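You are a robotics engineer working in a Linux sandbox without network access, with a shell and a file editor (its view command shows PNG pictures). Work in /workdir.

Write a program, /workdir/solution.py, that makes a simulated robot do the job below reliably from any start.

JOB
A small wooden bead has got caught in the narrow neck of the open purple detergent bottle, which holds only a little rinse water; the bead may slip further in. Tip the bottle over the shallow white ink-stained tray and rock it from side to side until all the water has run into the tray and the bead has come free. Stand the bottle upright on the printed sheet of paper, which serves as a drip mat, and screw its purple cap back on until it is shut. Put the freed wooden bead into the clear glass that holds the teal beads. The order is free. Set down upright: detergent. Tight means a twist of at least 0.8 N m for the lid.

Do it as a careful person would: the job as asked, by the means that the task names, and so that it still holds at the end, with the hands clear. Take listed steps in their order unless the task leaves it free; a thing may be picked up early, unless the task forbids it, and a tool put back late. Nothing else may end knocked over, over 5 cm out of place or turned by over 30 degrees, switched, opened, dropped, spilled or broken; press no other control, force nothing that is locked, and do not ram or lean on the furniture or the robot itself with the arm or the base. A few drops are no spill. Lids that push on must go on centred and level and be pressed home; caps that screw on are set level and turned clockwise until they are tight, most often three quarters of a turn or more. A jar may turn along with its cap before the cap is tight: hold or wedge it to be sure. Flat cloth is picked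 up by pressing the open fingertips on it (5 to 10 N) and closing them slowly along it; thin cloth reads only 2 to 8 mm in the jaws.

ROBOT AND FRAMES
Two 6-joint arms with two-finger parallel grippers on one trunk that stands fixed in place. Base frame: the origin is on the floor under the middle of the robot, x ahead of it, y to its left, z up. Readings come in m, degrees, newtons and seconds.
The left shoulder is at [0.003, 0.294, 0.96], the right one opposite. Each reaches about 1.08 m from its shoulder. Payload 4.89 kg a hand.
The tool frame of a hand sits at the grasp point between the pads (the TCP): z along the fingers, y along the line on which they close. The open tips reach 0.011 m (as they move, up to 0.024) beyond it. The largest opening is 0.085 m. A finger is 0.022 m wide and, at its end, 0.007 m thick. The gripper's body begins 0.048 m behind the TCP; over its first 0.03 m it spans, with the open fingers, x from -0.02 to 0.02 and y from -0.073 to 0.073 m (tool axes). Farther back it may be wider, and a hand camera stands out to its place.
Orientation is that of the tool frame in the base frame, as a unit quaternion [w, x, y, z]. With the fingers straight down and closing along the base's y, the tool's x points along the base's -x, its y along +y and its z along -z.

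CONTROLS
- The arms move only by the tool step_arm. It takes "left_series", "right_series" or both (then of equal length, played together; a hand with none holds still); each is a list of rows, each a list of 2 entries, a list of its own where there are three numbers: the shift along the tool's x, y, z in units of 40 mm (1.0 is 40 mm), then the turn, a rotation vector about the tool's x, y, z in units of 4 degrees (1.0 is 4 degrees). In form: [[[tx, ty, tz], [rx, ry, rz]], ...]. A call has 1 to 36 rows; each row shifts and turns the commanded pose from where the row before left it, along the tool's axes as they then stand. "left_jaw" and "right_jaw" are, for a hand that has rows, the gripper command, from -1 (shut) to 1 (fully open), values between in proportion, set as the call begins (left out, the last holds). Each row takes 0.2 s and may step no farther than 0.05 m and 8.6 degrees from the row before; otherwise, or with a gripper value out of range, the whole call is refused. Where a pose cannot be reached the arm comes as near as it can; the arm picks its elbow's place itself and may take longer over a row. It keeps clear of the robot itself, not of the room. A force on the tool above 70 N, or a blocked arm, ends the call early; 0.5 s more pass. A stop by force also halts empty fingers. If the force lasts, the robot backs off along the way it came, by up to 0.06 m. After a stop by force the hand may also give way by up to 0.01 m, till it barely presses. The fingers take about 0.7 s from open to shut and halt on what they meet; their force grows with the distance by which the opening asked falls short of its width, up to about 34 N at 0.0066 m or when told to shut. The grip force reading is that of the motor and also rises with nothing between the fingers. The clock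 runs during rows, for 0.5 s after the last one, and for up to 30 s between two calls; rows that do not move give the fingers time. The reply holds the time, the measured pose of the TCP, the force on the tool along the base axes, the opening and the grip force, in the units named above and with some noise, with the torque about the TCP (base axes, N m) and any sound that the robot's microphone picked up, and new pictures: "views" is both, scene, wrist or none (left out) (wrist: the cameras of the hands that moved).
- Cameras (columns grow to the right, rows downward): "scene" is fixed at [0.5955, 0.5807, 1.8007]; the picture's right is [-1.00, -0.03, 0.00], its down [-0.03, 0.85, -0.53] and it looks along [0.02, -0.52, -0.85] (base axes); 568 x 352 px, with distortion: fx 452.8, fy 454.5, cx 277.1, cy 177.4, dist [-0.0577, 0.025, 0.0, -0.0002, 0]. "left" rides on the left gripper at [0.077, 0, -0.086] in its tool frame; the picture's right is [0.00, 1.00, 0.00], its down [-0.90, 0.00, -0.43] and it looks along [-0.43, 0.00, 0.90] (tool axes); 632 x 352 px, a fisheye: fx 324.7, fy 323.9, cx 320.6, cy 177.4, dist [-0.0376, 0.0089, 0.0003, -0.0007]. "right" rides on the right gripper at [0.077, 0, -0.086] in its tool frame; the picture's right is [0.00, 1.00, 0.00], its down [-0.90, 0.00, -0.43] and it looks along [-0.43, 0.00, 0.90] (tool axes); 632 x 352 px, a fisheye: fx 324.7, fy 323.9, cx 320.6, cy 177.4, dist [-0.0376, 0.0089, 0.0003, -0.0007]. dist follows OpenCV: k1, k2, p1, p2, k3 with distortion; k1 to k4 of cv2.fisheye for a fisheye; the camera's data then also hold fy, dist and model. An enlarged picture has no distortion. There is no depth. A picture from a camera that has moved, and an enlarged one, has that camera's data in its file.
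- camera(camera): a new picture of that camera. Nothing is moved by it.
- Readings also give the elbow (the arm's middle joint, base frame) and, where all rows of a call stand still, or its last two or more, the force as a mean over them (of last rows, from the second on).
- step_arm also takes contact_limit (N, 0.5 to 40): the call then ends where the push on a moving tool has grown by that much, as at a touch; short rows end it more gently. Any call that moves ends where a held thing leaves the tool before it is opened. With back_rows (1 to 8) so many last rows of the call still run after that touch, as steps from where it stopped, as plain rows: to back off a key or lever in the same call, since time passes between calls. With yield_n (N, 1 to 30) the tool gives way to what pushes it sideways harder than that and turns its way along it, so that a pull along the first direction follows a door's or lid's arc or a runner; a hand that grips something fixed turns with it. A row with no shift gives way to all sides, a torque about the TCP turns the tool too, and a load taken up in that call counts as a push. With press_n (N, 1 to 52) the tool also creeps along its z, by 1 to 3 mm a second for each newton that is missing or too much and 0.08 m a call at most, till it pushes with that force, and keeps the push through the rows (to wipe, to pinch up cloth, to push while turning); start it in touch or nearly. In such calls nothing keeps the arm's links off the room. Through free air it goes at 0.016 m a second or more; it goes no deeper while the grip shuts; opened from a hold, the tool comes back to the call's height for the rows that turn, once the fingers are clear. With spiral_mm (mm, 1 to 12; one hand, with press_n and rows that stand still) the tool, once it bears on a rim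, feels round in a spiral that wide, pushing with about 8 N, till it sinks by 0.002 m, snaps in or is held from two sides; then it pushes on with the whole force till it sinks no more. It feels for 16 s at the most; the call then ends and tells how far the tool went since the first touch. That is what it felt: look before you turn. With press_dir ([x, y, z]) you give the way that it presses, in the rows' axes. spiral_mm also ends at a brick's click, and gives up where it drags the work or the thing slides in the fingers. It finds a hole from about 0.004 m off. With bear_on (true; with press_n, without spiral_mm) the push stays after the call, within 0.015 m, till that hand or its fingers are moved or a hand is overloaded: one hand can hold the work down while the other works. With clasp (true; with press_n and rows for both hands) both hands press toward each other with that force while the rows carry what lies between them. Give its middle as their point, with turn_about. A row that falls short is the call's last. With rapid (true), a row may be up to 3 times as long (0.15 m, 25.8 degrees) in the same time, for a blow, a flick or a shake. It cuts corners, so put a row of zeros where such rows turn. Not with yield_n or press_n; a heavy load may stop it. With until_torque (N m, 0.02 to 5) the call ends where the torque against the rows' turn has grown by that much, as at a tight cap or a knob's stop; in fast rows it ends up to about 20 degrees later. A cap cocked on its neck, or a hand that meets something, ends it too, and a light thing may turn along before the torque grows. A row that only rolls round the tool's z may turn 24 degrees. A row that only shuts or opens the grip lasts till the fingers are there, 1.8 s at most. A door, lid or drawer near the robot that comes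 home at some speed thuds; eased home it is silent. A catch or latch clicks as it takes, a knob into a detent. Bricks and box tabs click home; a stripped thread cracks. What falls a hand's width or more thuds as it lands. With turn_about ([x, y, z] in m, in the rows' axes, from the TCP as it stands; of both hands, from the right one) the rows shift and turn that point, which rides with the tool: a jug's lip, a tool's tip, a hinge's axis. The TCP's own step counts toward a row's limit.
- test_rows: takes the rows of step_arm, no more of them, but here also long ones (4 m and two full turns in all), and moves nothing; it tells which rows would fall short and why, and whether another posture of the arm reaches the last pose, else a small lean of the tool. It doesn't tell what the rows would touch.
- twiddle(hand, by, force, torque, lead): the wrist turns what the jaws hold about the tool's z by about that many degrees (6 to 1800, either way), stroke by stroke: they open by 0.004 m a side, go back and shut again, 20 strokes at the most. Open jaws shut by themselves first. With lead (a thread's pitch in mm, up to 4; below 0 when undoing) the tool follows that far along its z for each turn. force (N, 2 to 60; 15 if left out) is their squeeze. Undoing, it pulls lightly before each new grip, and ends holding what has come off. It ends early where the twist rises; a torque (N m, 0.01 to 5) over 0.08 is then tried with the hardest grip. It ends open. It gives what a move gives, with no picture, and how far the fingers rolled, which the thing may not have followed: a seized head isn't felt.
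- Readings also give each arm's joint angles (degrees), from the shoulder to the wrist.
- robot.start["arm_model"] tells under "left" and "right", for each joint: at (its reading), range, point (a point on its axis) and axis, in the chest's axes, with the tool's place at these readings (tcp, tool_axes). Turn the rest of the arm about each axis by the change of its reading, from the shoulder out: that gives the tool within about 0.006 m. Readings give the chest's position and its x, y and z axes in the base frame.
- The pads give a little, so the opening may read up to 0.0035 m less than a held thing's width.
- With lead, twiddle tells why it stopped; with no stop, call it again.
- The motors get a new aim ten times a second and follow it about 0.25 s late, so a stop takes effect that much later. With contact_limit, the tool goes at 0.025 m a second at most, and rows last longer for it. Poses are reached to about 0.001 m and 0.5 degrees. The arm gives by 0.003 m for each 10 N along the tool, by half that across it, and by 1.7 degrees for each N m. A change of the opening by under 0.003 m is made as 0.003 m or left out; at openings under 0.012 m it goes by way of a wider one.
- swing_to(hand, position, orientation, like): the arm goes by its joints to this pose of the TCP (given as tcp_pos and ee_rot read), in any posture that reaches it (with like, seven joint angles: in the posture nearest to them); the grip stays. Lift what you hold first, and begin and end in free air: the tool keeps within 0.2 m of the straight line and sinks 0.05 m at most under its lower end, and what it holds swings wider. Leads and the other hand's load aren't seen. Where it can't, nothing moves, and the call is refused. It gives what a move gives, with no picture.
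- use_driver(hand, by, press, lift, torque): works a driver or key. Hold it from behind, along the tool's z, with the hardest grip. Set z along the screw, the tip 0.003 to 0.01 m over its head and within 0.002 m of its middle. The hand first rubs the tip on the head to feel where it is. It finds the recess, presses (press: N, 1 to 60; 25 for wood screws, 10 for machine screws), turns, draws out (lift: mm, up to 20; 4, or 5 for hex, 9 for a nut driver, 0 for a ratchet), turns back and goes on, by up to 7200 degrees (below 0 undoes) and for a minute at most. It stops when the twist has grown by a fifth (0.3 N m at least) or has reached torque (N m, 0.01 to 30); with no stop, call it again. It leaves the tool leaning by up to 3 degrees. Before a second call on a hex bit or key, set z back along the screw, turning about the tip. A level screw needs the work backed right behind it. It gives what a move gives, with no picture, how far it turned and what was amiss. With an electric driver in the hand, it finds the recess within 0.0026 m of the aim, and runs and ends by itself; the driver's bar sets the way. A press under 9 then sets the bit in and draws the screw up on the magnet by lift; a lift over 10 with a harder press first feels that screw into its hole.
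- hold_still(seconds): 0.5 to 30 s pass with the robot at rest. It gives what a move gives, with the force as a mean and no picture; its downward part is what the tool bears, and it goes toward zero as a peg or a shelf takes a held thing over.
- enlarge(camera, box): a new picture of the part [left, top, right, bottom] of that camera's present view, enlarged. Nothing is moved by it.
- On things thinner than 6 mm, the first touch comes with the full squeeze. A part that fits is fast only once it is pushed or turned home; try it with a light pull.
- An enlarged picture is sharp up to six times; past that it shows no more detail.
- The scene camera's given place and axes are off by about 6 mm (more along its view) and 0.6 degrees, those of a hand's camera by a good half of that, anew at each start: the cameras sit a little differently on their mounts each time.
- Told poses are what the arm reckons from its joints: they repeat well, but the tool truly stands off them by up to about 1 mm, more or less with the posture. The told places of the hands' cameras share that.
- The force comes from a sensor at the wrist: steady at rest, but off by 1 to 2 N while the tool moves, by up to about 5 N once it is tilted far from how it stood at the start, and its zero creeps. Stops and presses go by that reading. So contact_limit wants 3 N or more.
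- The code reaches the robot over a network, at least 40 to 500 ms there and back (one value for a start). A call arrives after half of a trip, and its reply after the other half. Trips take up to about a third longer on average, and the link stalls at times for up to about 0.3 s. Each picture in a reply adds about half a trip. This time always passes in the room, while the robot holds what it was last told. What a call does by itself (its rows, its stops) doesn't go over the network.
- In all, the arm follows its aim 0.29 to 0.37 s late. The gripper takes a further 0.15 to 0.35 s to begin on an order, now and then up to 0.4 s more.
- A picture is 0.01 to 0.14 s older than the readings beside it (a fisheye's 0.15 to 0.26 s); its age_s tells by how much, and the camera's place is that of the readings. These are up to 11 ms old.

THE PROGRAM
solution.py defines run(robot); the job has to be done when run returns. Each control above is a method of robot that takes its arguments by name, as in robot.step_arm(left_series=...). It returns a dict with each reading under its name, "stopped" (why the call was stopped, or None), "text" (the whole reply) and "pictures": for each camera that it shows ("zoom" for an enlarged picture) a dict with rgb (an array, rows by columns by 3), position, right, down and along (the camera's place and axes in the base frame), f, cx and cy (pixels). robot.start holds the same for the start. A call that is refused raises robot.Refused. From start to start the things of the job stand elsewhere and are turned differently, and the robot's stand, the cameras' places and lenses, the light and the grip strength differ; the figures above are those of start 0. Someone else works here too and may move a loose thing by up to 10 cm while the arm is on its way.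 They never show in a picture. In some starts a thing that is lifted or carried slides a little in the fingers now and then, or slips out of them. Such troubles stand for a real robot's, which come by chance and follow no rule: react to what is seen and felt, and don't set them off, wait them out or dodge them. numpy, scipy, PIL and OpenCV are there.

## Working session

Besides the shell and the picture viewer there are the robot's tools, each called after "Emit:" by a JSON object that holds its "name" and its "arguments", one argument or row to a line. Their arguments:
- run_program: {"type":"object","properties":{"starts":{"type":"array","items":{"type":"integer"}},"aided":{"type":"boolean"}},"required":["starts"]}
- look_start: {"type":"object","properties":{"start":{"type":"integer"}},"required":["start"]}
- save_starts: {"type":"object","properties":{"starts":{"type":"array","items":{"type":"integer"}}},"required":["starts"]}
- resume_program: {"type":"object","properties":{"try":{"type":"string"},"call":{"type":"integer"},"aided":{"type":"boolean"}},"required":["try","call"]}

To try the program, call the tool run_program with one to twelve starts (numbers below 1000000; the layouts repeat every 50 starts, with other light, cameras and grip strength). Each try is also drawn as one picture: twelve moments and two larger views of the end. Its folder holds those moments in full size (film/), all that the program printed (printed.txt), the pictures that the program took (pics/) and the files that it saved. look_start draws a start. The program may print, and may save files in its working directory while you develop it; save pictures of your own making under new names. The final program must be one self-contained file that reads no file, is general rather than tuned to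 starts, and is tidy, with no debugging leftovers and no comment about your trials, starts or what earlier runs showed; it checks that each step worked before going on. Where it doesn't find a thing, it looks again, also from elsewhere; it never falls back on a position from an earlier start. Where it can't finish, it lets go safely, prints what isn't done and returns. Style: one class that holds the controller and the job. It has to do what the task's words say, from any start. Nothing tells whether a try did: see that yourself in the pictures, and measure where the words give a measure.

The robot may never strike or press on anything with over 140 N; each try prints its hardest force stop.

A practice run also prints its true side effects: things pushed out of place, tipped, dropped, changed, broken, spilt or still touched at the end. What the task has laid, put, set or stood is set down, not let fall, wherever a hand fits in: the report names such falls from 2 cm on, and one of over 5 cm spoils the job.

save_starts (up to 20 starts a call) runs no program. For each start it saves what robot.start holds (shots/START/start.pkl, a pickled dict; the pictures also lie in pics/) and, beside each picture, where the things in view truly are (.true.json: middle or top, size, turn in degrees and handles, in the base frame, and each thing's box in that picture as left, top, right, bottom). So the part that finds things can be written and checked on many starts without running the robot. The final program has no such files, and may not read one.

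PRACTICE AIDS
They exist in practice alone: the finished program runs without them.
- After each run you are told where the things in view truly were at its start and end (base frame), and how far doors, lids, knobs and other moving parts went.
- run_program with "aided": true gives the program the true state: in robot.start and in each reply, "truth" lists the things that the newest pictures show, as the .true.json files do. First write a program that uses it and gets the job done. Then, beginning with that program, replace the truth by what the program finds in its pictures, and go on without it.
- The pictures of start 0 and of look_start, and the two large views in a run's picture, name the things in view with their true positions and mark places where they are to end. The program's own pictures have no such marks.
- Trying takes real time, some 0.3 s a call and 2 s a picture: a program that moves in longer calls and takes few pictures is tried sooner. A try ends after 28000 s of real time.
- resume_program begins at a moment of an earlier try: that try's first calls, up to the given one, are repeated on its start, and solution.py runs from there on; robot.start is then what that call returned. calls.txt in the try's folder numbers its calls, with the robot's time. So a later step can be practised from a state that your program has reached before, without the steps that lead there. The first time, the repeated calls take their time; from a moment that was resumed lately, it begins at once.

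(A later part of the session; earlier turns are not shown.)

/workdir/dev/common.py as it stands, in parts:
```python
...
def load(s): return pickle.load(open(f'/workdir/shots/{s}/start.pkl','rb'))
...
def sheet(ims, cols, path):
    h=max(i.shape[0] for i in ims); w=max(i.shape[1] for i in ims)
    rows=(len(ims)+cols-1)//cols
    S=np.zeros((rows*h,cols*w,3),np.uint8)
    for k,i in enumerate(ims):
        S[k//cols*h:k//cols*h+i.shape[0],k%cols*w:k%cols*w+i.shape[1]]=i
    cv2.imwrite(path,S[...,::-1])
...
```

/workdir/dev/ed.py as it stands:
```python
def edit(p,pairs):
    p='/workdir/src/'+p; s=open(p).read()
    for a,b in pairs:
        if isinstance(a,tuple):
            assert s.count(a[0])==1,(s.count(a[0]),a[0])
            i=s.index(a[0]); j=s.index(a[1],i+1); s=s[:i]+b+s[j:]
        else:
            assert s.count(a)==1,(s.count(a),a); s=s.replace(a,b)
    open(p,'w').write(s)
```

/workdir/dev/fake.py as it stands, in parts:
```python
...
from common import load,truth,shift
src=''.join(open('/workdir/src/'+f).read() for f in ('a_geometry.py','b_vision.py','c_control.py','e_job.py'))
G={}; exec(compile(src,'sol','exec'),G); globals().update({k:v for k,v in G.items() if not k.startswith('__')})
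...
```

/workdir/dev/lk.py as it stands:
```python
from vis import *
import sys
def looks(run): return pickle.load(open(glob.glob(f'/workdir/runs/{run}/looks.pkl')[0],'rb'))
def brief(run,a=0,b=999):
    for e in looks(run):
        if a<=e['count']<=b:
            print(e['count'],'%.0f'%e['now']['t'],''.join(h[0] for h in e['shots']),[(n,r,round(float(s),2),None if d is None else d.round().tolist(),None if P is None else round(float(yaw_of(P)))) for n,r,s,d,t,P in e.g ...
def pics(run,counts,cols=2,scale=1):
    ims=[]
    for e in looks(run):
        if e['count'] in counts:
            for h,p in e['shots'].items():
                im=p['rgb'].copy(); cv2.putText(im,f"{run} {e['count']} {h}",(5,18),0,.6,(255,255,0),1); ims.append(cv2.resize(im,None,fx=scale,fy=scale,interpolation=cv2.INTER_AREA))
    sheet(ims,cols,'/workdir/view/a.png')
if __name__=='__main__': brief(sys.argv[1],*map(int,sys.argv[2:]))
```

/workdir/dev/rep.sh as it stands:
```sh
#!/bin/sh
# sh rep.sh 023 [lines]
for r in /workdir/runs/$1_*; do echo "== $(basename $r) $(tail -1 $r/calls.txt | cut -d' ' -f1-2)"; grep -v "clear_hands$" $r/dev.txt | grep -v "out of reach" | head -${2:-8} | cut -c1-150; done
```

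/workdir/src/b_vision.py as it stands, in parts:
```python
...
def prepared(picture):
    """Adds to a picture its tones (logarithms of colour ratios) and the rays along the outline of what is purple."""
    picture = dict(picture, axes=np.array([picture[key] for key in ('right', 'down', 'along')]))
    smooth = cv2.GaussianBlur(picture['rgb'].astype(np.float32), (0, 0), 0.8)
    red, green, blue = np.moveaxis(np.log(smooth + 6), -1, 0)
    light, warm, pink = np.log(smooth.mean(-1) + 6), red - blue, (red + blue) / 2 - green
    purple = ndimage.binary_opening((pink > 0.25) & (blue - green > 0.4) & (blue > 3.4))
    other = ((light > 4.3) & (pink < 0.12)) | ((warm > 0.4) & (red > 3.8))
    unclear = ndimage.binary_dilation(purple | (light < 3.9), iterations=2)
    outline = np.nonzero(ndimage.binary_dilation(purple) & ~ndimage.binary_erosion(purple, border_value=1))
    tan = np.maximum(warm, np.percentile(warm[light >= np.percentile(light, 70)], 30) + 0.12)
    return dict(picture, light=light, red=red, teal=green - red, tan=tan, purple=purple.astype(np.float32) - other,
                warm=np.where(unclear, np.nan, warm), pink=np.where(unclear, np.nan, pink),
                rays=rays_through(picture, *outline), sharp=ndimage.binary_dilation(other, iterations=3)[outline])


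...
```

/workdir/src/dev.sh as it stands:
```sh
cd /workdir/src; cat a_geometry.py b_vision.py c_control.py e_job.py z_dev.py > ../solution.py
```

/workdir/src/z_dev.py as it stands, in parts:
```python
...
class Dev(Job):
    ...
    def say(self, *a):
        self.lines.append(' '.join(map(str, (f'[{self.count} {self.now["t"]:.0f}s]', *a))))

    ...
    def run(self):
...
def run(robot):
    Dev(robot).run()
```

Emit:
{"name": "run_program", "arguments": {
  "starts": [7,11,14,16,19,21,39,27,1,12,13,0],
  "aided": true
}}

```text
start 7: the program crashed; ended at 295 s after 112 calls; force stops 0; side effects: detergent is still touched; picture: runs/023_start7/film.png
truly, at the start (base frame, m): laundry detergent middle [0.882, -0.009, 0.881], turned 45.0 degrees; mixing tray middle [0.754, 0.378, 0.748], turned -8.0 degrees; paper sheet middle [1.047, -0.177, 0.74], its own corners [[0.87, -0.187, 0.74], [1.012, -0.35, 0.74], [1.223, -0.167, 0.74], [1.081, -0.004, 0.74]], 100% lying open; wooden bead middle [0.875, -0.016, 0.99], turned -46.0 degrees; bead jar middle [0.549, 0.309, 0.786], turned -26.0 degrees
truly, at the end (base frame, m): laundry detergent middle [0.802, 0.191, 0.882], turned -145.0 degrees; mixing tray middle [0.754, 0.378, 0.748], turned -8.0 degrees; paper sheet middle [1.047, -0.177, 0.74], its own corners [[0.87, -0.187, 0.74], [1.012, -0.35, 0.74], [1.223, -0.167, 0.74], [1.081, -0.004, 0.74]], 100% lying open; wooden bead middle [0.742, 0.408, 0.753], turned -159.0 degrees; bead jar middle [0.549, 0.309, 0.786], turned -26.0 degrees; lid middle [0.802, 0.191, 1.007], turned 119.0 degrees
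Traceback (most recent call last):
  File "solution.py", line 1436, in run
    Dev(robot).run()
    ~~~~~~~~~~~~~~^^
  File "solution.py", line 1428, in run
    super().run()
    ~~~~~~~~~~~^^
  File "solution.py", line 1312, in run
    steps[0][0]()
    ~~~~~~~~~~~^^
  File "solution.py", line 1155, in stand_on_paper
    self.look_round(self.search('paper', 0.55, 50))
                    ~~~~~~~~~~~^^^^^^^^^^^^^^^^^^^
  File "solution.py", line 784, in search
    if not self.locate(name, pictures, ANYWHERE if misses else NEARBY):
           ~~~~~~~~~~~^^^^^^^^^^^^^^^^^^^^^^^^^^^^^^^^^^^^^^^^^^^^^^^^
  File "solution.py", line 1391, in locate
    found = super().locate(name, pictures, reach)
  File "solution.py", line 721, in locate
    pose, score = self.sighting(name, pictures, reach)
                  ~~~~~~~~~~~~~^^^^^^^^^^^^^^^^^^^^^^^
  File "solution.py", line 1381, in sighting
    pose, score = super().sighting(name, pictures, reach)
                  ~~~~~~~~~~~~~~~~^^^^^^^^^^^^^^^^^^^^^^^
  File "solution.py", line 711, in sighting
    return match(name, pictures, poses.reshape(-1, 4, 4), step)
  File "solution.py", line 332, in match
    scores = contrast_scores(name, pictures, poses, max(step, 0.0015)).sum(0)
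             ~~~~~~~~~~~~~~~^^^^^^^^^^^^^^^^^^^^^^^^^^^^^^^^^^^^^^^^^^
  File "solution.py", line 320, in contrast_scores
    scores = [[np.nan_to_num(np.tanh((tone_at(picture, tone, apply(poses, more))
                                      ~~~~~~~^^^^^^^^^^^^^^^^^^^^^^^^^^^^^^^^^^^
  File "solution.py", line 254, in tone_at
    return ndimage.map_coordinates(picture[tone], pixels, order=1, cval=np.nan)
                                   ~~~~~~~^^^^^^
KeyError: 'ink'

start 11: the program crashed; ended at 288 s after 112 calls; force stops 0; side effects: detergent is still touched; picture: runs/023_start11/film.png
truly, at the start (base frame, m): laundry detergent middle [0.906, 0.036, 0.881], turned 121.0 degrees; mixing tray middle [0.523, 0.19, 0.748], turned 116.0 degrees; paper sheet middle [1.011, -0.212, 0.74], its own corners [[0.835, -0.222, 0.74], [0.977, -0.385, 0.74], [1.187, -0.202, 0.74], [1.046, -0.039, 0.74]], 100% lying open; wooden bead middle [0.911, 0.027, 0.99], turned 31.0 degrees; bead jar middle [0.491, 0.386, 0.786], turned 20.0 degrees
truly, at the end (base frame, m): laundry detergent middle [0.667, 0.349, 0.882], turned -144.0 degrees; mixing tray middle [0.523, 0.19, 0.748], turned 116.0 degrees; paper sheet middle [1.011, -0.212, 0.74], its own corners [[0.835, -0.222, 0.74], [0.977, -0.385, 0.74], [1.187, -0.202, 0.74], [1.046, -0.039, 0.74]], 100% lying open; bead jar middle [0.491, 0.386, 0.786], turned 20.0 degrees; lid middle [0.667, 0.349, 1.007], turned 176.0 degrees; keepsake box lid middle [0.82, 0.594, 0.828], turned -42.0 degrees; keepsake box middle [0.82, 0.594, 0.79], turned -42.0 degrees
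Traceback (most recent call last):
  File "solution.py", line 1436, in run
    Dev(robot).run()
    ~~~~~~~~~~~~~~^^
  File "solution.py", line 1428, in run
    super().run()
    ~~~~~~~~~~~^^
  File "solution.py", line 1312, in run
    steps[0][0]()
    ~~~~~~~~~~~^^
  File "solution.py", line 1155, in stand_on_paper
    self.look_round(self.search('paper', 0.55, 50))
                    ~~~~~~~~~~~^^^^^^^^^^^^^^^^^^^
  File "solution.py", line 784, in search
    if not self.locate(name, pictures, ANYWHERE if misses else NEARBY):
           ~~~~~~~~~~~^^^^^^^^^^^^^^^^^^^^^^^^^^^^^^^^^^^^^^^^^^^^^^^^
  File "solution.py", line 1391, in locate
    found = super().locate(name, pictures, reach)
  File "solution.py", line 721, in locate
    pose, score = self.sighting(name, pictures, reach)
                  ~~~~~~~~~~~~~^^^^^^^^^^^^^^^^^^^^^^^
  File "solution.py", line 1381, in sighting
    pose, score = super().sighting(name, pictures, reach)
                  ~~~~~~~~~~~~~~~~^^^^^^^^^^^^^^^^^^^^^^^
  File "solution.py", line 711, in sighting
    return match(name, pictures, poses.reshape(-1, 4, 4), step)
  File "solution.py", line 332, in match
    scores = contrast_scores(name, pictures, poses, max(step, 0.0015)).sum(0)
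             ~~~~~~~~~~~~~~~^^^^^^^^^^^^^^^^^^^^^^^^^^^^^^^^^^^^^^^^^^
  File "solution.py", line 320, in contrast_scores
    scores = [[np.nan_to_num(np.tanh((tone_at(picture, tone, apply(poses, more))
                                      ~~~~~~~^^^^^^^^^^^^^^^^^^^^^^^^^^^^^^^^^^^
  File "solution.py", line 254, in tone_at
    return ndimage.map_coordinates(picture[tone], pixels, order=1, cval=np.nan)
                                   ~~~~~~~^^^^^^
KeyError: 'ink'

start 14: the program crashed; ended at 289 s after 112 calls; force stops 0; side effects: detergent is still touched; picture: runs/023_start14/film.png
truly, at the start (base frame, m): laundry detergent middle [0.834, 0.071, 0.881], turned 153.0 degrees; mixing tray middle [0.447, 0.257, 0.748], turned 24.0 degrees; paper sheet middle [1.011, -0.212, 0.74], its own corners [[0.835, -0.222, 0.74], [0.977, -0.385, 0.74], [1.187, -0.202, 0.74], [1.046, -0.039, 0.74]], 100% lying open; wooden bead middle [0.843, 0.066, 0.99], turned 63.0 degrees; bead jar middle [0.591, 0.335, 0.786], turned 126.0 degrees
truly, at the end (base frame, m): laundry detergent middle [0.781, 0.115, 0.882], turned -158.0 degrees; mixing tray middle [0.447, 0.257, 0.748], turned 24.0 degrees; paper sheet middle [1.011, -0.212, 0.74], its own corners [[0.835, -0.222, 0.74], [0.977, -0.385, 0.74], [1.187, -0.202, 0.74], [1.046, -0.039, 0.74]], 100% lying open; bead jar middle [0.591, 0.335, 0.786], turned 126.0 degrees; lid middle [0.782, 0.115, 1.007], turned 97.0 degrees
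Traceback (most recent call last):
  File "solution.py", line 1436, in run
    Dev(robot).run()
    ~~~~~~~~~~~~~~^^
  File "solution.py", line 1428, in run
    super().run()
    ~~~~~~~~~~~^^
  File "solution.py", line 1312, in run
    steps[0][0]()
    ~~~~~~~~~~~^^
  File "solution.py", line 1155, in stand_on_paper
    self.look_round(self.search('paper', 0.55, 50))
                    ~~~~~~~~~~~^^^^^^^^^^^^^^^^^^^
  File "solution.py", line 784, in search
    if not self.locate(name, pictures, ANYWHERE if misses else NEARBY):
           ~~~~~~~~~~~^^^^^^^^^^^^^^^^^^^^^^^^^^^^^^^^^^^^^^^^^^^^^^^^
  File "solution.py", line 1391, in locate
    found = super().locate(name, pictures, reach)
  File "solution.py", line 721, in locate
    pose, score = self.sighting(name, pictures, reach)
                  ~~~~~~~~~~~~~^^^^^^^^^^^^^^^^^^^^^^^
  File "solution.py", line 1381, in sighting
    pose, score = super().sighting(name, pictures, reach)
                  ~~~~~~~~~~~~~~~~^^^^^^^^^^^^^^^^^^^^^^^
  File "solution.py", line 711, in sighting
    return match(name, pictures, poses.reshape(-1, 4, 4), step)
  File "solution.py", line 332, in match
    scores = contrast_scores(name, pictures, poses, max(step, 0.0015)).sum(0)
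             ~~~~~~~~~~~~~~~^^^^^^^^^^^^^^^^^^^^^^^^^^^^^^^^^^^^^^^^^^
  File "solution.py", line 320, in contrast_scores
    scores = [[np.nan_to_num(np.tanh((tone_at(picture, tone, apply(poses, more))
                                      ~~~~~~~^^^^^^^^^^^^^^^^^^^^^^^^^^^^^^^^^^^
  File "solution.py", line 254, in tone_at
    return ndimage.map_coordinates(picture[tone], pixels, order=1, cval=np.nan)
                                   ~~~~~~~^^^^^^
KeyError: 'ink'

start 16: the program ran to its end; ended at 419 s after 141 calls; force stops 0; side effects: detergent tipped; picture: runs/023_start16/film.png
truly, at the start (base frame, m): laundry detergent middle [0.804, -0.118, 0.881], turned 110.0 degrees; mixing tray middle [0.728, 0.14, 0.748], turned 127.0 degrees; paper sheet middle [1.011, -0.212, 0.74], its own corners [[0.835, -0.222, 0.74], [0.977, -0.385, 0.74], [1.187, -0.202, 0.74], [1.046, -0.039, 0.74]], 100% lying open; wooden bead middle [0.807, -0.127, 0.99], turned 20.0 degrees; bead jar middle [0.646, 0.333, 0.786], turned 20.0 degrees
truly, at the end (base frame, m): laundry detergent middle [0.844, -0.031, 0.786], turned -142.0 degrees; mixing tray middle [0.725, 0.141, 0.748], turned 127.0 degrees; paper sheet middle [1.011, -0.212, 0.74], its own corners [[0.835, -0.222, 0.74], [0.977, -0.385, 0.74], [1.187, -0.202, 0.74], [1.046, -0.039, 0.74]], 100% lying open; bead jar middle [0.646, 0.333, 0.786], turned 20.0 degrees
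Trouble in emptying the bottle into the tray: the right arm was stopped (stopped in row 15 (right hand): the held thing left the tool; the commanded pose is now the measured one).
Trouble in emptying the bottle into the tray: the bottle is nowhere to be seen.
Trouble in emptying the bottle into the tray: the bottle is nowhere to be seen.
Trouble in emptying the bottle into the tray: the bottle is nowhere to be seen.
Not done: emptying the bottle into the tray; screwing the cap on; standing the bottle on the paper; putting the bead into the glass; taking the hands away.

start 19: the program crashed; ended at 316 s after 122 calls; force stops 0; side effects: detergent is still touched; picture: runs/023_start19/film.png
truly, at the start (base frame, m): laundry detergent middle [0.969, 0.04, 0.881], turned 27.0 degrees; mixing tray middle [0.677, 0.222, 0.748], turned -63.0 degrees; paper sheet middle [1.011, -0.212, 0.74], its own corners [[0.835, -0.222, 0.74], [0.977, -0.385, 0.74], [1.187, -0.202, 0.74], [1.046, -0.039, 0.74]], 100% lying open; wooden bead middle [0.961, 0.036, 0.99], turned -63.0 degrees; bead jar middle [0.487, 0.292, 0.786], turned -25.0 degrees
truly, at the end (base frame, m): laundry detergent middle [0.621, 0.403, 0.882], turned -103.0 degrees; mixing tray middle [0.677, 0.222, 0.748], turned -63.0 degrees; paper sheet middle [1.011, -0.212, 0.74], its own corners [[0.835, -0.222, 0.74], [0.977, -0.385, 0.74], [1.187, -0.202, 0.74], [1.046, -0.039, 0.74]], 100% lying open; wooden bead middle [0.629, 0.254, 0.753], turned -163.0 degrees; bead jar middle [0.487, 0.292, 0.786], turned -25.0 degrees; lid middle [0.62, 0.403, 1.007], turned -107.0 degrees; keepsake box lid middle [0.82, 0.594, 0.828], turned -42.0 degrees; keepsake box middle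 [0.82, 0.594, 0.79], turned -42.0 degrees; cassette tape middle [0.297, 0.608, 0.765], turned -33.0 degrees
Traceback (most recent call last):
  File "solution.py", line 1436, in run
    Dev(robot).run()
    ~~~~~~~~~~~~~~^^
  File "solution.py", line 1428, in run
    super().run()
    ~~~~~~~~~~~^^
  File "solution.py", line 1312, in run
    steps[0][0]()
    ~~~~~~~~~~~^^
  File "solution.py", line 1155, in stand_on_paper
    self.look_round(self.search('paper', 0.55, 50))
                    ~~~~~~~~~~~^^^^^^^^^^^^^^^^^^^
  File "solution.py", line 784, in search
    if not self.locate(name, pictures, ANYWHERE if misses else NEARBY):
           ~~~~~~~~~~~^^^^^^^^^^^^^^^^^^^^^^^^^^^^^^^^^^^^^^^^^^^^^^^^
  File "solution.py", line 1391, in locate
    found = super().locate(name, pictures, reach)
  File "solution.py", line 721, in locate
    pose, score = self.sighting(name, pictures, reach)
                  ~~~~~~~~~~~~~^^^^^^^^^^^^^^^^^^^^^^^
  File "solution.py", line 1381, in sighting
    pose, score = super().sighting(name, pictures, reach)
                  ~~~~~~~~~~~~~~~~^^^^^^^^^^^^^^^^^^^^^^^
  File "solution.py", line 711, in sighting
    return match(name, pictures, poses.reshape(-1, 4, 4), step)
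  File "solution.py", line 332, in match
    scores = contrast_scores(name, pictures, poses, max(step, 0.0015)).sum(0)
             ~~~~~~~~~~~~~~~^^^^^^^^^^^^^^^^^^^^^^^^^^^^^^^^^^^^^^^^^^
  File "solution.py", line 320, in contrast_scores
    scores = [[np.nan_to_num(np.tanh((tone_at(picture, tone, apply(poses, more))
                                      ~~~~~~~^^^^^^^^^^^^^^^^^^^^^^^^^^^^^^^^^^^
  File "solution.py", line 254, in tone_at
    return ndimage.map_coordinates(picture[tone], pixels, order=1, cval=np.nan)
                                   ~~~~~~~^^^^^^
KeyError: 'ink'

start 21: the program crashed; ended at 323 s after 112 calls; force stops 0; side effects: detergent is still touched; picture: runs/023_start21/film.png
truly, at the start (base frame, m): laundry detergent middle [0.827, -0.08, 0.881], turned -97.0 degrees; mixing tray middle [0.836, 0.187, 0.748], turned -71.0 degrees; paper sheet middle [1.011, -0.212, 0.74], its own corners [[0.835, -0.222, 0.74], [0.977, -0.385, 0.74], [1.187, -0.202, 0.74], [1.046, -0.039, 0.74]], 100% lying open; wooden bead middle [0.829, -0.07, 0.99], turned 173.0 degrees; bead jar middle [0.583, 0.378, 0.786], turned -27.0 degrees
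truly, at the end (base frame, m): laundry detergent middle [0.628, 0.271, 0.882], turned -163.0 degrees; mixing tray middle [0.836, 0.187, 0.748], turned -71.0 degrees; paper sheet middle [1.011, -0.212, 0.74], its own corners [[0.835, -0.222, 0.74], [0.977, -0.385, 0.74], [1.187, -0.202, 0.74], [1.046, -0.039, 0.74]], 100% lying open; wooden bead middle [0.829, 0.237, 0.753], turned -45.0 degrees; bead jar middle [0.583, 0.378, 0.786], turned -27.0 degrees; lid middle [0.628, 0.272, 1.007], turned 106.0 degrees; keepsake box lid middle [0.82, 0.594, 0.828], turned -42.0 degrees; keepsake box middle [0.82, 0.594, 0.79], turned -42.0 degrees
Traceback (most recent call last):
  File "solution.py", line 1436, in run
    Dev(robot).run()
    ~~~~~~~~~~~~~~^^
  File "solution.py", line 1428, in run
    super().run()
    ~~~~~~~~~~~^^
  File "solution.py", line 1312, in run
    steps[0][0]()
    ~~~~~~~~~~~^^
  File "solution.py", line 1155, in stand_on_paper
    self.look_round(self.search('paper', 0.55, 50))
                    ~~~~~~~~~~~^^^^^^^^^^^^^^^^^^^
  File "solution.py", line 784, in search
    if not self.locate(name, pictures, ANYWHERE if misses else NEARBY):
           ~~~~~~~~~~~^^^^^^^^^^^^^^^^^^^^^^^^^^^^^^^^^^^^^^^^^^^^^^^^
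  File "solution.py", line 1391, in locate
    found = super().locate(name, pictures, reach)
  File "solution.py", line 721, in locate
    pose, score = self.sighting(name, pictures, reach)
                  ~~~~~~~~~~~~~^^^^^^^^^^^^^^^^^^^^^^^
  File "solution.py", line 1381, in sighting
    pose, score = super().sighting(name, pictures, reach)
                  ~~~~~~~~~~~~~~~~^^^^^^^^^^^^^^^^^^^^^^^
  File "solution.py", line 711, in sighting
    return match(name, pictures, poses.reshape(-1, 4, 4), step)
  File "solution.py", line 332, in match
    scores = contrast_scores(name, pictures, poses, max(step, 0.0015)).sum(0)
             ~~~~~~~~~~~~~~~^^^^^^^^^^^^^^^^^^^^^^^^^^^^^^^^^^^^^^^^^^
  File "solution.py", line 320, in contrast_scores
    scores = [[np.nan_to_num(np.tanh((tone_at(picture, tone, apply(poses, more))
                                      ~~~~~~~^^^^^^^^^^^^^^^^^^^^^^^^^^^^^^^^^^^
  File "solution.py", line 254, in tone_at
    return ndimage.map_coordinates(picture[tone], pixels, order=1, cval=np.nan)
                                   ~~~~~~~^^^^^^
KeyError: 'ink'

start 39: the program ran to its end; ended at 406 s after 156 calls; force stops 0; side effects: detergent/cap on the floor; picture: runs/023_start39/film.png
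truly, at the start (base frame, m): laundry detergent middle [0.933, 0.059, 0.881], turned 26.0 degrees; mixing tray middle [0.759, 0.247, 0.748], turned 158.0 degrees; paper sheet middle [1.011, -0.212, 0.74], its own corners [[0.835, -0.222, 0.74], [0.977, -0.385, 0.74], [1.187, -0.202, 0.74], [1.046, -0.039, 0.74]], 100% lying open; wooden bead middle [0.924, 0.055, 0.99], turned -64.0 degrees; bead jar middle [0.517, 0.268, 0.786], turned 137.0 degrees
truly, at the end (base frame, m): laundry detergent middle [0.64, 0.382, 0.881], turned -102.0 degrees; mixing tray middle [0.759, 0.247, 0.748], turned 158.0 degrees; paper sheet middle [1.011, -0.212, 0.74], its own corners [[0.835, -0.222, 0.74], [0.977, -0.385, 0.74], [1.187, -0.202, 0.74], [1.046, -0.039, 0.74]], 100% lying open; wooden bead middle [0.789, 0.266, 0.753], turned 27.0 degrees; bead jar middle [0.517, 0.268, 0.786], turned 137.0 degrees
Trouble in screwing the cap on: the left arm was stopped (stopped in row 10 (left hand): the held thing left the tool; the commanded pose is now the measured one).
Trouble in screwing the cap on: the cap is nowhere to be seen.
Trouble in screwing the cap on: the cap is nowhere to be seen.
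Trouble in screwing the cap on: the cap is nowhere to be seen.
Not done: screwing the cap on; standing the bottle on the paper; putting the bead into the glass; taking the hands away.

start 27: the program ran to its end; ended at 505 s after 189 calls; force stops 0; side effects: none; picture: runs/023_start27/film.png
truly, at the start (base frame, m): laundry detergent middle [0.923, 0.062, 0.881], turned -72.0 degrees; mixing tray middle [0.625, 0.39, 0.748], turned -108.0 degrees; paper sheet middle [1.011, -0.212, 0.74], its own corners [[0.835, -0.222, 0.74], [0.977, -0.385, 0.74], [1.187, -0.202, 0.74], [1.046, -0.039, 0.74]], 100% lying open; wooden bead middle [0.92, 0.072, 0.99], turned -163.0 degrees; bead jar middle [0.524, 0.248, 0.786], turned -102.0 degrees
truly, at the end (base frame, m): laundry detergent middle [0.699, 0.212, 0.881], turned -151.0 degrees; mixing tray middle [0.625, 0.39, 0.748], turned -108.0 degrees; paper sheet middle [1.011, -0.212, 0.74], its own corners [[0.835, -0.222, 0.74], [0.977, -0.385, 0.74], [1.187, -0.202, 0.74], [1.046, -0.039, 0.74]], 100% lying open; wooden bead middle [0.708, 0.207, 0.99], turned 165.0 degrees; bead jar middle [0.523, 0.248, 0.786], turned -101.0 degrees
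Trouble in emptying the bottle into the tray: the bottle has slid in the fingers.
Trouble in emptying the bottle into the tray: the bottle has slid in the fingers.
Trouble in emptying the bottle into the tray: the bottle has slid in the fingers.
Trouble in emptying the bottle into the tray: the bottle has slid in the fingers.
Not done: emptying the bottle into the tray; screwing the cap on; standing the bottle on the paper; putting the bead into the glass; taking the hands away.

start 1: the program crashed; ended at 367 s after 150 calls; force stops 0; side effects: detergent is still touched; picture: runs/023_start1/film.png
truly, at the start (base frame, m): laundry detergent middle [0.832, 0.126, 0.881], turned 161.0 degrees; mixing tray middle [0.592, 0.238, 0.748], turned 89.0 degrees; paper sheet middle [1.047, -0.177, 0.74], its own corners [[0.87, -0.187, 0.74], [1.012, -0.35, 0.74], [1.223, -0.167, 0.74], [1.081, -0.004, 0.74]], 100% lying open; wooden bead middle [0.841, 0.123, 0.99], turned 71.0 degrees; bead jar middle [0.635, 0.431, 0.786], turned 171.0 degrees
truly, at the end (base frame, m): laundry detergent middle [0.764, 0.319, 0.882], turned -133.0 degrees; mixing tray middle [0.592, 0.238, 0.748], turned 89.0 degrees; paper sheet middle [1.047, -0.177, 0.74], its own corners [[0.87, -0.187, 0.74], [1.012, -0.35, 0.74], [1.223, -0.167, 0.74], [1.081, -0.004, 0.74]], 100% lying open; bead jar middle [0.635, 0.431, 0.786], turned 171.0 degrees; lid middle [0.765, 0.319, 1.007], turned -175.0 degrees; keepsake box lid middle [0.856, 0.629, 0.828], turned -42.0 degrees; keepsake box middle [0.856, 0.629, 0.79], turned -42.0 degrees
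Trouble in emptying the bottle into the tray: the bottle has slid in the fingers.
Traceback (most recent call last):
  File "solution.py", line 1436, in run
    Dev(robot).run()
    ~~~~~~~~~~~~~~^^
  File "solution.py", line 1428, in run
    super().run()
    ~~~~~~~~~~~^^
  File "solution.py", line 1312, in run
    steps[0][0]()
    ~~~~~~~~~~~^^
  File "solution.py", line 1155, in stand_on_paper
    self.look_round(self.search('paper', 0.55, 50))
                    ~~~~~~~~~~~^^^^^^^^^^^^^^^^^^^
  File "solution.py", line 784, in search
    if not self.locate(name, pictures, ANYWHERE if misses else NEARBY):
           ~~~~~~~~~~~^^^^^^^^^^^^^^^^^^^^^^^^^^^^^^^^^^^^^^^^^^^^^^^^
  File "solution.py", line 1391, in locate
    found = super().locate(name, pictures, reach)
  File "solution.py", line 721, in locate
    pose, score = self.sighting(name, pictures, reach)
                  ~~~~~~~~~~~~~^^^^^^^^^^^^^^^^^^^^^^^
  File "solution.py", line 1381, in sighting
    pose, score = super().sighting(name, pictures, reach)
                  ~~~~~~~~~~~~~~~~^^^^^^^^^^^^^^^^^^^^^^^
  File "solution.py", line 711, in sighting
    return match(name, pictures, poses.reshape(-1, 4, 4), step)
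  File "solution.py", line 332, in match
    scores = contrast_scores(name, pictures, poses, max(step, 0.0015)).sum(0)
             ~~~~~~~~~~~~~~~^^^^^^^^^^^^^^^^^^^^^^^^^^^^^^^^^^^^^^^^^^
  File "solution.py", line 320, in contrast_scores
    scores = [[np.nan_to_num(np.tanh((tone_at(picture, tone, apply(poses, more))
                                      ~~~~~~~^^^^^^^^^^^^^^^^^^^^^^^^^^^^^^^^^^^
  File "solution.py", line 254, in tone_at
    return ndimage.map_coordinates(picture[tone], pixels, order=1, cval=np.nan)
                                   ~~~~~~~^^^^^^
KeyError: 'ink'

start 12: the program crashed; ended at 297 s after 118 calls; force stops 0; side effects: detergent is still touched; picture: runs/023_start12/film.png
truly, at the start (base frame, m): laundry detergent middle [0.859, 0.04, 0.881], turned 74.0 degrees; mixing tray middle [0.643, 0.416, 0.748], turned 137.0 degrees; paper sheet middle [1.011, -0.212, 0.74], its own corners [[0.835, -0.222, 0.74], [0.977, -0.385, 0.74], [1.187, -0.202, 0.74], [1.046, -0.039, 0.74]], 100% lying open; wooden bead middle [0.856, 0.031, 0.99], turned -16.0 degrees; bead jar middle [0.485, 0.376, 0.786], turned -127.0 degrees
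truly, at the end (base frame, m): laundry detergent middle [0.786, 0.121, 0.882], turned -157.0 degrees; mixing tray middle [0.643, 0.416, 0.748], turned 137.0 degrees; paper sheet middle [1.011, -0.212, 0.74], its own corners [[0.835, -0.222, 0.74], [0.977, -0.385, 0.74], [1.187, -0.202, 0.74], [1.046, -0.039, 0.74]], 100% lying open; wooden bead middle [0.594, 0.44, 0.753], turned -95.0 degrees; bead jar middle [0.485, 0.376, 0.786], turned -127.0 degrees; lid middle [0.786, 0.121, 1.007], turned -92.0 degrees
Traceback (most recent call last):
  File "solution.py", line 1436, in run
    Dev(robot).run()
    ~~~~~~~~~~~~~~^^
  File "solution.py", line 1428, in run
    super().run()
    ~~~~~~~~~~~^^
  File "solution.py", line 1312, in run
    steps[0][0]()
    ~~~~~~~~~~~^^
  File "solution.py", line 1155, in stand_on_paper
    self.look_round(self.search('paper', 0.55, 50))
                    ~~~~~~~~~~~^^^^^^^^^^^^^^^^^^^
  File "solution.py", line 784, in search
    if not self.locate(name, pictures, ANYWHERE if misses else NEARBY):
           ~~~~~~~~~~~^^^^^^^^^^^^^^^^^^^^^^^^^^^^^^^^^^^^^^^^^^^^^^^^
  File "solution.py", line 1391, in locate
    found = super().locate(name, pictures, reach)
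  File "solution.py", line 721, in locate
    pose, score = self.sighting(name, pictures, reach)
                  ~~~~~~~~~~~~~^^^^^^^^^^^^^^^^^^^^^^^
  File "solution.py", line 1381, in sighting
    pose, score = super().sighting(name, pictures, reach)
                  ~~~~~~~~~~~~~~~~^^^^^^^^^^^^^^^^^^^^^^^
  File "solution.py", line 711, in sighting
    return match(name, pictures, poses.reshape(-1, 4, 4), step)
  File "solution.py", line 332, in match
    scores = contrast_scores(name, pictures, poses, max(step, 0.0015)).sum(0)
             ~~~~~~~~~~~~~~~^^^^^^^^^^^^^^^^^^^^^^^^^^^^^^^^^^^^^^^^^^
  File "solution.py", line 320, in contrast_scores
    scores = [[np.nan_to_num(np.tanh((tone_at(picture, tone, apply(poses, more))
                                      ~~~~~~~^^^^^^^^^^^^^^^^^^^^^^^^^^^^^^^^^^^
  File "solution.py", line 254, in tone_at
    return ndimage.map_coordinates(picture[tone], pixels, order=1, cval=np.nan)
                                   ~~~~~~~^^^^^^
KeyError: 'ink'

start 13: the program crashed; ended at 290 s after 113 calls; force stops 0; side effects: detergent is still touched; picture: runs/023_start13/film.png
truly, at the start (base frame, m): laundry detergent middle [0.984, 0.079, 0.881], turned 33.0 degrees; mixing tray middle [0.824, 0.166, 0.748], turned -143.0 degrees; paper sheet middle [1.082, -0.212, 0.74], its own corners [[0.906, -0.222, 0.74], [1.047, -0.385, 0.74], [1.258, -0.202, 0.74], [1.116, -0.039, 0.74]], 100% lying open; wooden bead middle [0.976, 0.074, 0.99], turned -57.0 degrees; bead jar middle [0.741, 0.349, 0.786], turned -53.0 degrees
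truly, at the end (base frame, m): laundry detergent middle [0.562, 0.292, 0.882], turned -139.0 degrees; mixing tray middle [0.824, 0.166, 0.748], turned -143.0 degrees; paper sheet middle [1.082, -0.212, 0.74], its own corners [[0.906, -0.222, 0.74], [1.047, -0.385, 0.74], [1.258, -0.202, 0.74], [1.116, -0.039, 0.74]], 100% lying open; wooden bead middle [0.813, 0.138, 0.752], turned -114.0 degrees; bead jar middle [0.741, 0.349, 0.786], turned -53.0 degrees; lid middle [0.562, 0.293, 1.007], turned -19.0 degrees; cassette tape middle [0.368, 0.608, 0.765], turned -33.0 degrees
Traceback (most recent call last):
  File "solution.py", line 1436, in run
    Dev(robot).run()
    ~~~~~~~~~~~~~~^^
  File "solution.py", line 1428, in run
    super().run()
    ~~~~~~~~~~~^^
  File "solution.py", line 1312, in run
    steps[0][0]()
    ~~~~~~~~~~~^^
  File "solution.py", line 1155, in stand_on_paper
    self.look_round(self.search('paper', 0.55, 50))
                    ~~~~~~~~~~~^^^^^^^^^^^^^^^^^^^
  File "solution.py", line 784, in search
    if not self.locate(name, pictures, ANYWHERE if misses else NEARBY):
           ~~~~~~~~~~~^^^^^^^^^^^^^^^^^^^^^^^^^^^^^^^^^^^^^^^^^^^^^^^^
  File "solution.py", line 1391, in locate
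    found = super().locate(name, pictures, reach)
  File "solution.py", line 721, in locate
    pose, score = self.sighting(name, pictures, reach)
                  ~~~~~~~~~~~~~^^^^^^^^^^^^^^^^^^^^^^^
  File "solution.py", line 1381, in sighting
    pose, score = super().sighting(name, pictures, reach)
                  ~~~~~~~~~~~~~~~~^^^^^^^^^^^^^^^^^^^^^^^
  File "solution.py", line 711, in sighting
    return match(name, pictures, poses.reshape(-1, 4, 4), step)
  File "solution.py", line 332, in match
    scores = contrast_scores(name, pictures, poses, max(step, 0.0015)).sum(0)
             ~~~~~~~~~~~~~~~^^^^^^^^^^^^^^^^^^^^^^^^^^^^^^^^^^^^^^^^^^
  File "solution.py", line 320, in contrast_scores
    scores = [[np.nan_to_num(np.tanh((tone_at(picture, tone, apply(poses, more))
                                      ~~~~~~~^^^^^^^^^^^^^^^^^^^^^^^^^^^^^^^^^^^
  File "solution.py", line 254, in tone_at
    return ndimage.map_coordinates(picture[tone], pixels, order=1, cval=np.nan)
                                   ~~~~~~~^^^^^^
KeyError: 'ink'

start 0: the program crashed; ended at 288 s after 114 calls; force stops 0; side effects: detergent is still touched; picture: runs/023_start0/film.png
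truly, at the start (base frame, m): laundry detergent middle [0.942, 0.075, 0.881], turned 33.0 degrees; mixing tray middle [0.811, 0.227, 0.748], turned -144.0 degrees; paper sheet middle [1.082, -0.283, 0.74], its own corners [[0.906, -0.293, 0.74], [1.047, -0.456, 0.74], [1.258, -0.273, 0.74], [1.116, -0.11, 0.74]], 100% lying open; wooden bead middle [0.933, 0.069, 0.99], turned -57.0 degrees; bead jar middle [0.484, 0.202, 0.786], turned 44.0 degrees
truly, at the end (base frame, m): laundry detergent middle [0.69, 0.331, 0.882], turned -126.0 degrees; mixing tray middle [0.811, 0.227, 0.748], turned -144.0 degrees; paper sheet middle [1.082, -0.283, 0.74], its own corners [[0.906, -0.293, 0.74], [1.047, -0.456, 0.74], [1.258, -0.273, 0.74], [1.116, -0.11, 0.74]], 100% lying open; wooden bead middle [0.842, 0.212, 0.752], turned 113.0 degrees; bead jar middle [0.484, 0.202, 0.786], turned 44.0 degrees; lid middle [0.69, 0.331, 1.007], turned -110.0 degrees; keepsake box lid middle [0.891, 0.523, 0.828], turned -42.0 degrees; keepsake box middle [0.891, 0.523, 0.79], turned -42.0 degrees; cassette tape middle [0.368, 0.537, 0.765], turned -33.0 degrees
Traceback (most recent call last):
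  File "solution.py", line 1436, in run
    Dev(robot).run()
    ~~~~~~~~~~~~~~^^
  File "solution.py", line 1428, in run
    super().run()
    ~~~~~~~~~~~^^
  File "solution.py", line 1312, in run
    steps[0][0]()
    ~~~~~~~~~~~^^
  File "solution.py", line 1155, in stand_on_paper
    self.look_round(self.search('paper', 0.55, 50))
                    ~~~~~~~~~~~^^^^^^^^^^^^^^^^^^^
  File "solution.py", line 784, in search
    if not self.locate(name, pictures, ANYWHERE if misses else NEARBY):
           ~~~~~~~~~~~^^^^^^^^^^^^^^^^^^^^^^^^^^^^^^^^^^^^^^^^^^^^^^^^
  File "solution.py", line 1391, in locate
    found = super().locate(name, pictures, reach)
  File "solution.py", line 721, in locate
    pose, score = self.sighting(name, pictures, reach)
                  ~~~~~~~~~~~~~^^^^^^^^^^^^^^^^^^^^^^^
  File "solution.py", line 1381, in sighting
    pose, score = super().sighting(name, pictures, reach)
                  ~~~~~~~~~~~~~~~~^^^^^^^^^^^^^^^^^^^^^^^
  File "solution.py", line 711, in sighting
    return match(name, pictures, poses.reshape(-1, 4, 4), step)
  File "solution.py", line 332, in match
    scores = contrast_scores(name, pictures, poses, max(step, 0.0015)).sum(0)
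             ~~~~~~~~~~~~~~~^^^^^^^^^^^^^^^^^^^^^^^^^^^^^^^^^^^^^^^^^^
  File "solution.py", line 320, in contrast_scores
    scores = [[np.nan_to_num(np.tanh((tone_at(picture, tone, apply(poses, more))
                                      ~~~~~~~^^^^^^^^^^^^^^^^^^^^^^^^^^^^^^^^^^^
  File "solution.py", line 254, in tone_at
    return ndimage.map_coordinates(picture[tone], pixels, order=1, cval=np.nan)
                                   ~~~~~~~^^^^^^
KeyError: 'ink'
```

```bash
cd /workdir/dev && python3 - <<'E'
from ed import edit
edit('b_vision.py',[("""    return dict(picture, light=light, red=red, teal=green - red, tan=tan, purple=purple.astype(np.float32) - other,
                warm=np.where(unclear, np.nan, warm), pink=np.where(unclear, np.nan, pink),
""","""    ink = cv2.GaussianBlur(cv2.morphologyEx(light, cv2.MORPH_BLACKHAT, np.ones((7, 7), np.uint8)), (0, 0), 2)
    warm, pink, ink = np.where(unclear, np.nan, [warm, pink, ink])
    return dict(picture, light=light, red=red, teal=green - red, tan=tan, warm=warm, pink=pink, ink=ink,
                purple=purple.astype(np.float32) - other,
""")])
edit('z_dev.py',[("""            super().run()
        finally:""","""            super().run()
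        except Exception as error:
            import traceback
            print('CRASH', repr(error)[:80])
            self.say(traceback.format_exc())
        finally:""")])
E
sh rep.sh 023 7
```

```text
== 023_start0 114 288.1
[102 264s] TEXT cap_bottle/seat_cap ['stopped in row 10 (left hand): it sank and bears again, or is held from two sides; the commanded pose is now the
[110 278s] tight True -100 1.05 0.2462 spirals 1
== 023_start1 150 366.9
[38 93s] MOVED bottle right [-13.  -0.  -4.] tilt 12 empty_bottle/pour
[50 118s] GRIP right bottle  [-0. -2.  8.]
[71 170s] MOVED bottle right [-18.   3. -10.] tilt 0 empty_bottle/lift_bottle/hover
[72 170s] GRIP right bottle  [ 2.  0. 10.]
[76 185s] MOVED bottle right [-3. -3. -4.] tilt 1 empty_bottle/pour
[79 192s] MOVED bottle right [-1. -6. -2.] tilt 69 empty_bottle/pour/tip
[138 340s] TEXT cap_bottle/seat_cap ['stopped in row 10 (left hand): it sank and bears again, or is held from two sides; the commanded pose is now the
== 023_start11 112 288.1
[40 103s] OFF tray [-30.   9.   0.] 0 0.38
[108 279s] tight True -101 1.07 0.2463 spirals 0
== 023_start12 118 296.7
[34 84s] MOVED bottle right [-17.   0. -10.] tilt 3 empty_bottle/lift_bottle/hover
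[35 84s] GRIP right bottle  [ 3.  2. 10.]
[38 94s] GRIP right bottle  [1. 1. 8.]
[45 112s] MOVED bottle right [-3. -4. -2.] tilt 89 empty_bottle/pour/tip
[49 125s] MOVED bottle right [-0.  8. -3.] tilt 109 empty_bottle/pour
[67 175s] MOVED bottle right [ 4. -3.  2.] tilt 0 _bottle/stand_bottle/set_down/touch_down
[72 188s] MISS bead 0.6
== 023_start13 113 290.0
[60 155s] MOVED bottle right [-1.  5. -1.] tilt 164 empty_bottle/pour
[63 170s] MOVED bottle right [ 1. -5. -0.] tilt 1 empty_bottle/pour/tip
[109 281s] tight True -98 1.03 0.2493 spirals 0
== 023_start14 112 289.3
[99 258s] TEXT cap_bottle/seat_cap ['stopped in row 10 (left hand): it sank and bears again, or is held from two sides; the commanded pose is now the 
[107 272s] tight True -101 1.06 0.2464 spirals 1
== 023_start16 141 418.9
[60 166s] MOVED bottle right [ 5. -2.  0.] tilt 159 empty_bottle/pour
[62 174s] TEXT empty_bottle/pour/tip ['stopped in row 15 (right hand): the held thing left the tool; the commanded pose is now the measured one']
[62 174s] MOVED bottle right [-43. -51.  47.] tilt 90 empty_bottle/pour/tip
[70 198s] MISS bottle 0.26
[73 214s] MISS bottle 0.25
[76 227s] MISS bottle 0.37
[78 232s] MISS bottle 0.33
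== 023_start19 122 315.9
[4 6s] MISS bottle 0.4
[4 6s] MISS cap 0.45
[57 147s] MOVED bottle right [ 4. -7.  0.] tilt 111 empty_bottle/pour
[59 147s] GRIP right bottle  [-4. -3.  5.]
[65 159s] GRIP right bottle  [-5. -3.  4.]
[69 181s] MOVED bottle right [-1. -5. -1.] tilt 84 empty_bottle/pour/tip
[70 186s] MOVED bottle right [-6.  1. -1.] tilt 2 empty_bottle/pour/tip
== 023_start21 112 322.3
[41 113s] GRIP right bottle  [-0.  0.  8.]
[45 127s] MOVED bottle right [-2. -6. -2.] tilt 90 empty_bottle/pour/tip
[61 179s] MOVED bottle right [  3.  -9. -20.] tilt 83 empty_bottle/pour/tip
[108 308s] tight True -100 1.13 0.2481 spirals 0
== 023_start27 189 504.9
[46 121s] MOVED bottle right [10. 10.  0.] tilt 85 empty_bottle/pour/tip
[49 131s] MOVED bottle right [10.  9. -2.] tilt 103 empty_bottle/pour/tip
[88 232s] MOVED bottle right [11.  8.  1.] tilt 85 empty_bottle/pour/tip
[91 241s] MOVED bottle right [11. 14. -4.] tilt 103 empty_bottle/pour/tip
[95 257s] MOVED bottle right [-6.  3. -1.] tilt 4 empty_bottle/pour/tip
[119 319s] MOVED bottle right [-16.  -1.  -9.] tilt 1 empty_bottle/lift_bottle/hover
[124 329s] MOVED bottle right [-13.   1. -10.] tilt 9 empty_bottle/pour
== 023_start39 156 405.9
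[37 98s] GRIP right bottle  [-3. -1.  6.]
[40 107s] GRIP right bottle  [-2. -2.  8.]
[43 113s] GRIP right bottle  [-2. -3.  7.]
[63 173s] MOVED bottle right [3. 6. 0.] tilt 84 empty_bottle/pour/tip
[65 179s] GRIP right bottle  [-2. -4.  7.]
[86 229s] TEXT bottle/take_handle/search/view/go_to_any ['heard: thud, thud', 'stopped in row 10 (left hand): the held thing left the tool; the comman
[92 244s] MISS cap 0
== 023_start7 112 294.5
[100 266s] TEXT cap_bottle/seat_cap ['stopped in row 10 (left hand): it sank and bears again, or is held from two sides; the commanded pose is now the
[108 281s] tight True -101 1.01 0.2464 spirals 1
```

```bash
cd /workdir/dev && cat > tr.py <<'E'
import pickle,sys,numpy as np
np.set_printoptions(suppress=True,precision=2,linewidth=200)
def trace(run): return pickle.load(open(f'/workdir/runs/{run}/trace.pkl','rb'))
if __name__=='__main__':
    run,a,b,h=sys.argv[1],int(sys.argv[2]),int(sys.argv[3]),sys.argv[4]
    for t in trace(run):
        n=t['now']
        if a<=t['count']<=b and not t['where'].endswith('look'):
            b_=[x for x in n.get('truth') or [] if x['name']==(sys.argv[5] if len(sys.argv)>5 else 'laundry detergent')]
            print(t['count'],'%.0f'%n['t'],t['where'][-24:],np.round(n[h+'_tcp_pos'],3).tolist(),'F',np.array(n[h+'_force']),'M',np.array(n[h+'_moment']),'w',n[h+'_grip_width'],n[h+'_gripper_force'],(b_[0]['centre'],b_[0].get('tilt')) if b_ else '')
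E
python3 tr.py 023_start27 33 58 right; python3 -c "
from lk import *
pics('023_start27',[45,48,51])
"
```

```text
35 96 bottle/lift_bottle/hover [0.81, 0.006, 0.917] F [ 3.  -0.7 -2.7] M [0.04 0.02 0.32] w 0.0235 37.8 ([0.863, 0.04, 0.901], 0)
37 101 ttle/pour/view/go_to_any [0.81, 0.006, 0.917] F [ 2.7 -0.4 -2.2] M [0.01 0.08 0.27] w 0.0235 37.0 ([0.863, 0.041, 0.901], 0)
40 109 empty_bottle/pour [0.592, 0.338, 0.948] F [ 1.9 -0.9 -2.8] M [0.06 0.   0.34] w 0.0235 37.9 ([0.625, 0.391, 0.932], 1)
43 117 empty_bottle/pour/tip [0.465, 0.391, 0.872] F [ 1.3  0.1 -1.8] M [-0.12  0.04  0.18] w 0.0235 37.7 ([0.482, 0.445, 0.838], 71)
46 121 empty_bottle/pour/tip [0.467, 0.416, 0.851] F [ 2.8 -2.9 -1.9] M [-0.23 -0.05  0.15] w 0.0241 37.3 ([0.492, 0.463, 0.814], 85)
49 131 empty_bottle/pour/tip [0.49, 0.432, 0.894] F [ 1.3  0.  -2.4] M [-0.03  0.05  0.18] w 0.0241 37.7 ([0.513, 0.48, 0.856], 103)
50 137 empty_bottle/pour [0.49, 0.431, 0.895] F [ 1.6 -0.2 -2.1] M [-0.04  0.07  0.23] w 0.0241 38.4 ([0.513, 0.478, 0.857], 104)
53 146 empty_bottle/pour/tip [0.591, 0.338, 0.941] F [ 1.1 -0.5 -2.1] M [-0.03  0.08  0.18] w 0.0241 37.4 ([0.625, 0.393, 0.934], 7)
55 151 tand_bottle/carry_to_any [0.638, 0.18, 0.91] F [ 2.7 -1.1 -2.3] M [0.07 0.16 0.39] w 0.0241 37.3 ([0.695, 0.209, 0.901], 4)
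57 153 nd_bottle/set_down/hover [0.641, 0.181, 0.911] F [ 2.1 -1.  -2. ] M [0.03 0.16 0.33] w 0.0241 38.3 ([0.697, 0.21, 0.9], 3)
58 156 ttle/set_down/touch_down [0.641, 0.181, 0.896] F [ 2.7 -0.3  0. ] M [0.07 0.08 0.31] w 0.0241 37.7 ([0.697, 0.21, 0.885], 4)
```

View /workdir/view/a.png

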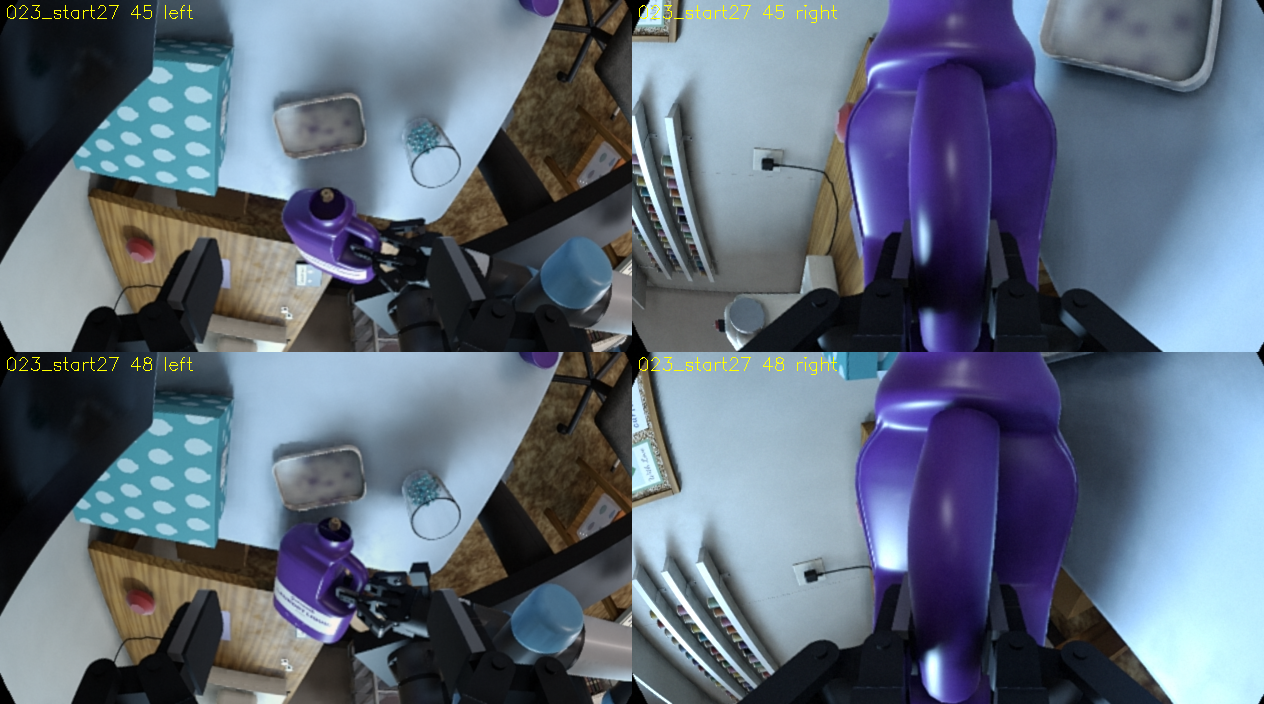

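```bash
cd /workdir/dev && python3 -c "
from lk import *
import cv2
a=load(27)['pictures']; ims=[a['scene']['rgb'],a['left']['rgb']]
L=looks('023_start27'); ims+=[L[0]['shots']['left']['rgb'],[e for e in L if e['count']==42][0]['shots']['right']['rgb']]
sheet(ims,2,'/workdir/view/a.png')
"; ls /workdir/runs/023_start27/film
```

```text
00_0s.png
01_26s.png
02_43s.png
03_75s.png
04_101s.png
05_146s.png
06_175s.png
07_220s.png
08_277s.png
09_350s.png
10_415s.png
11_505s.png
```

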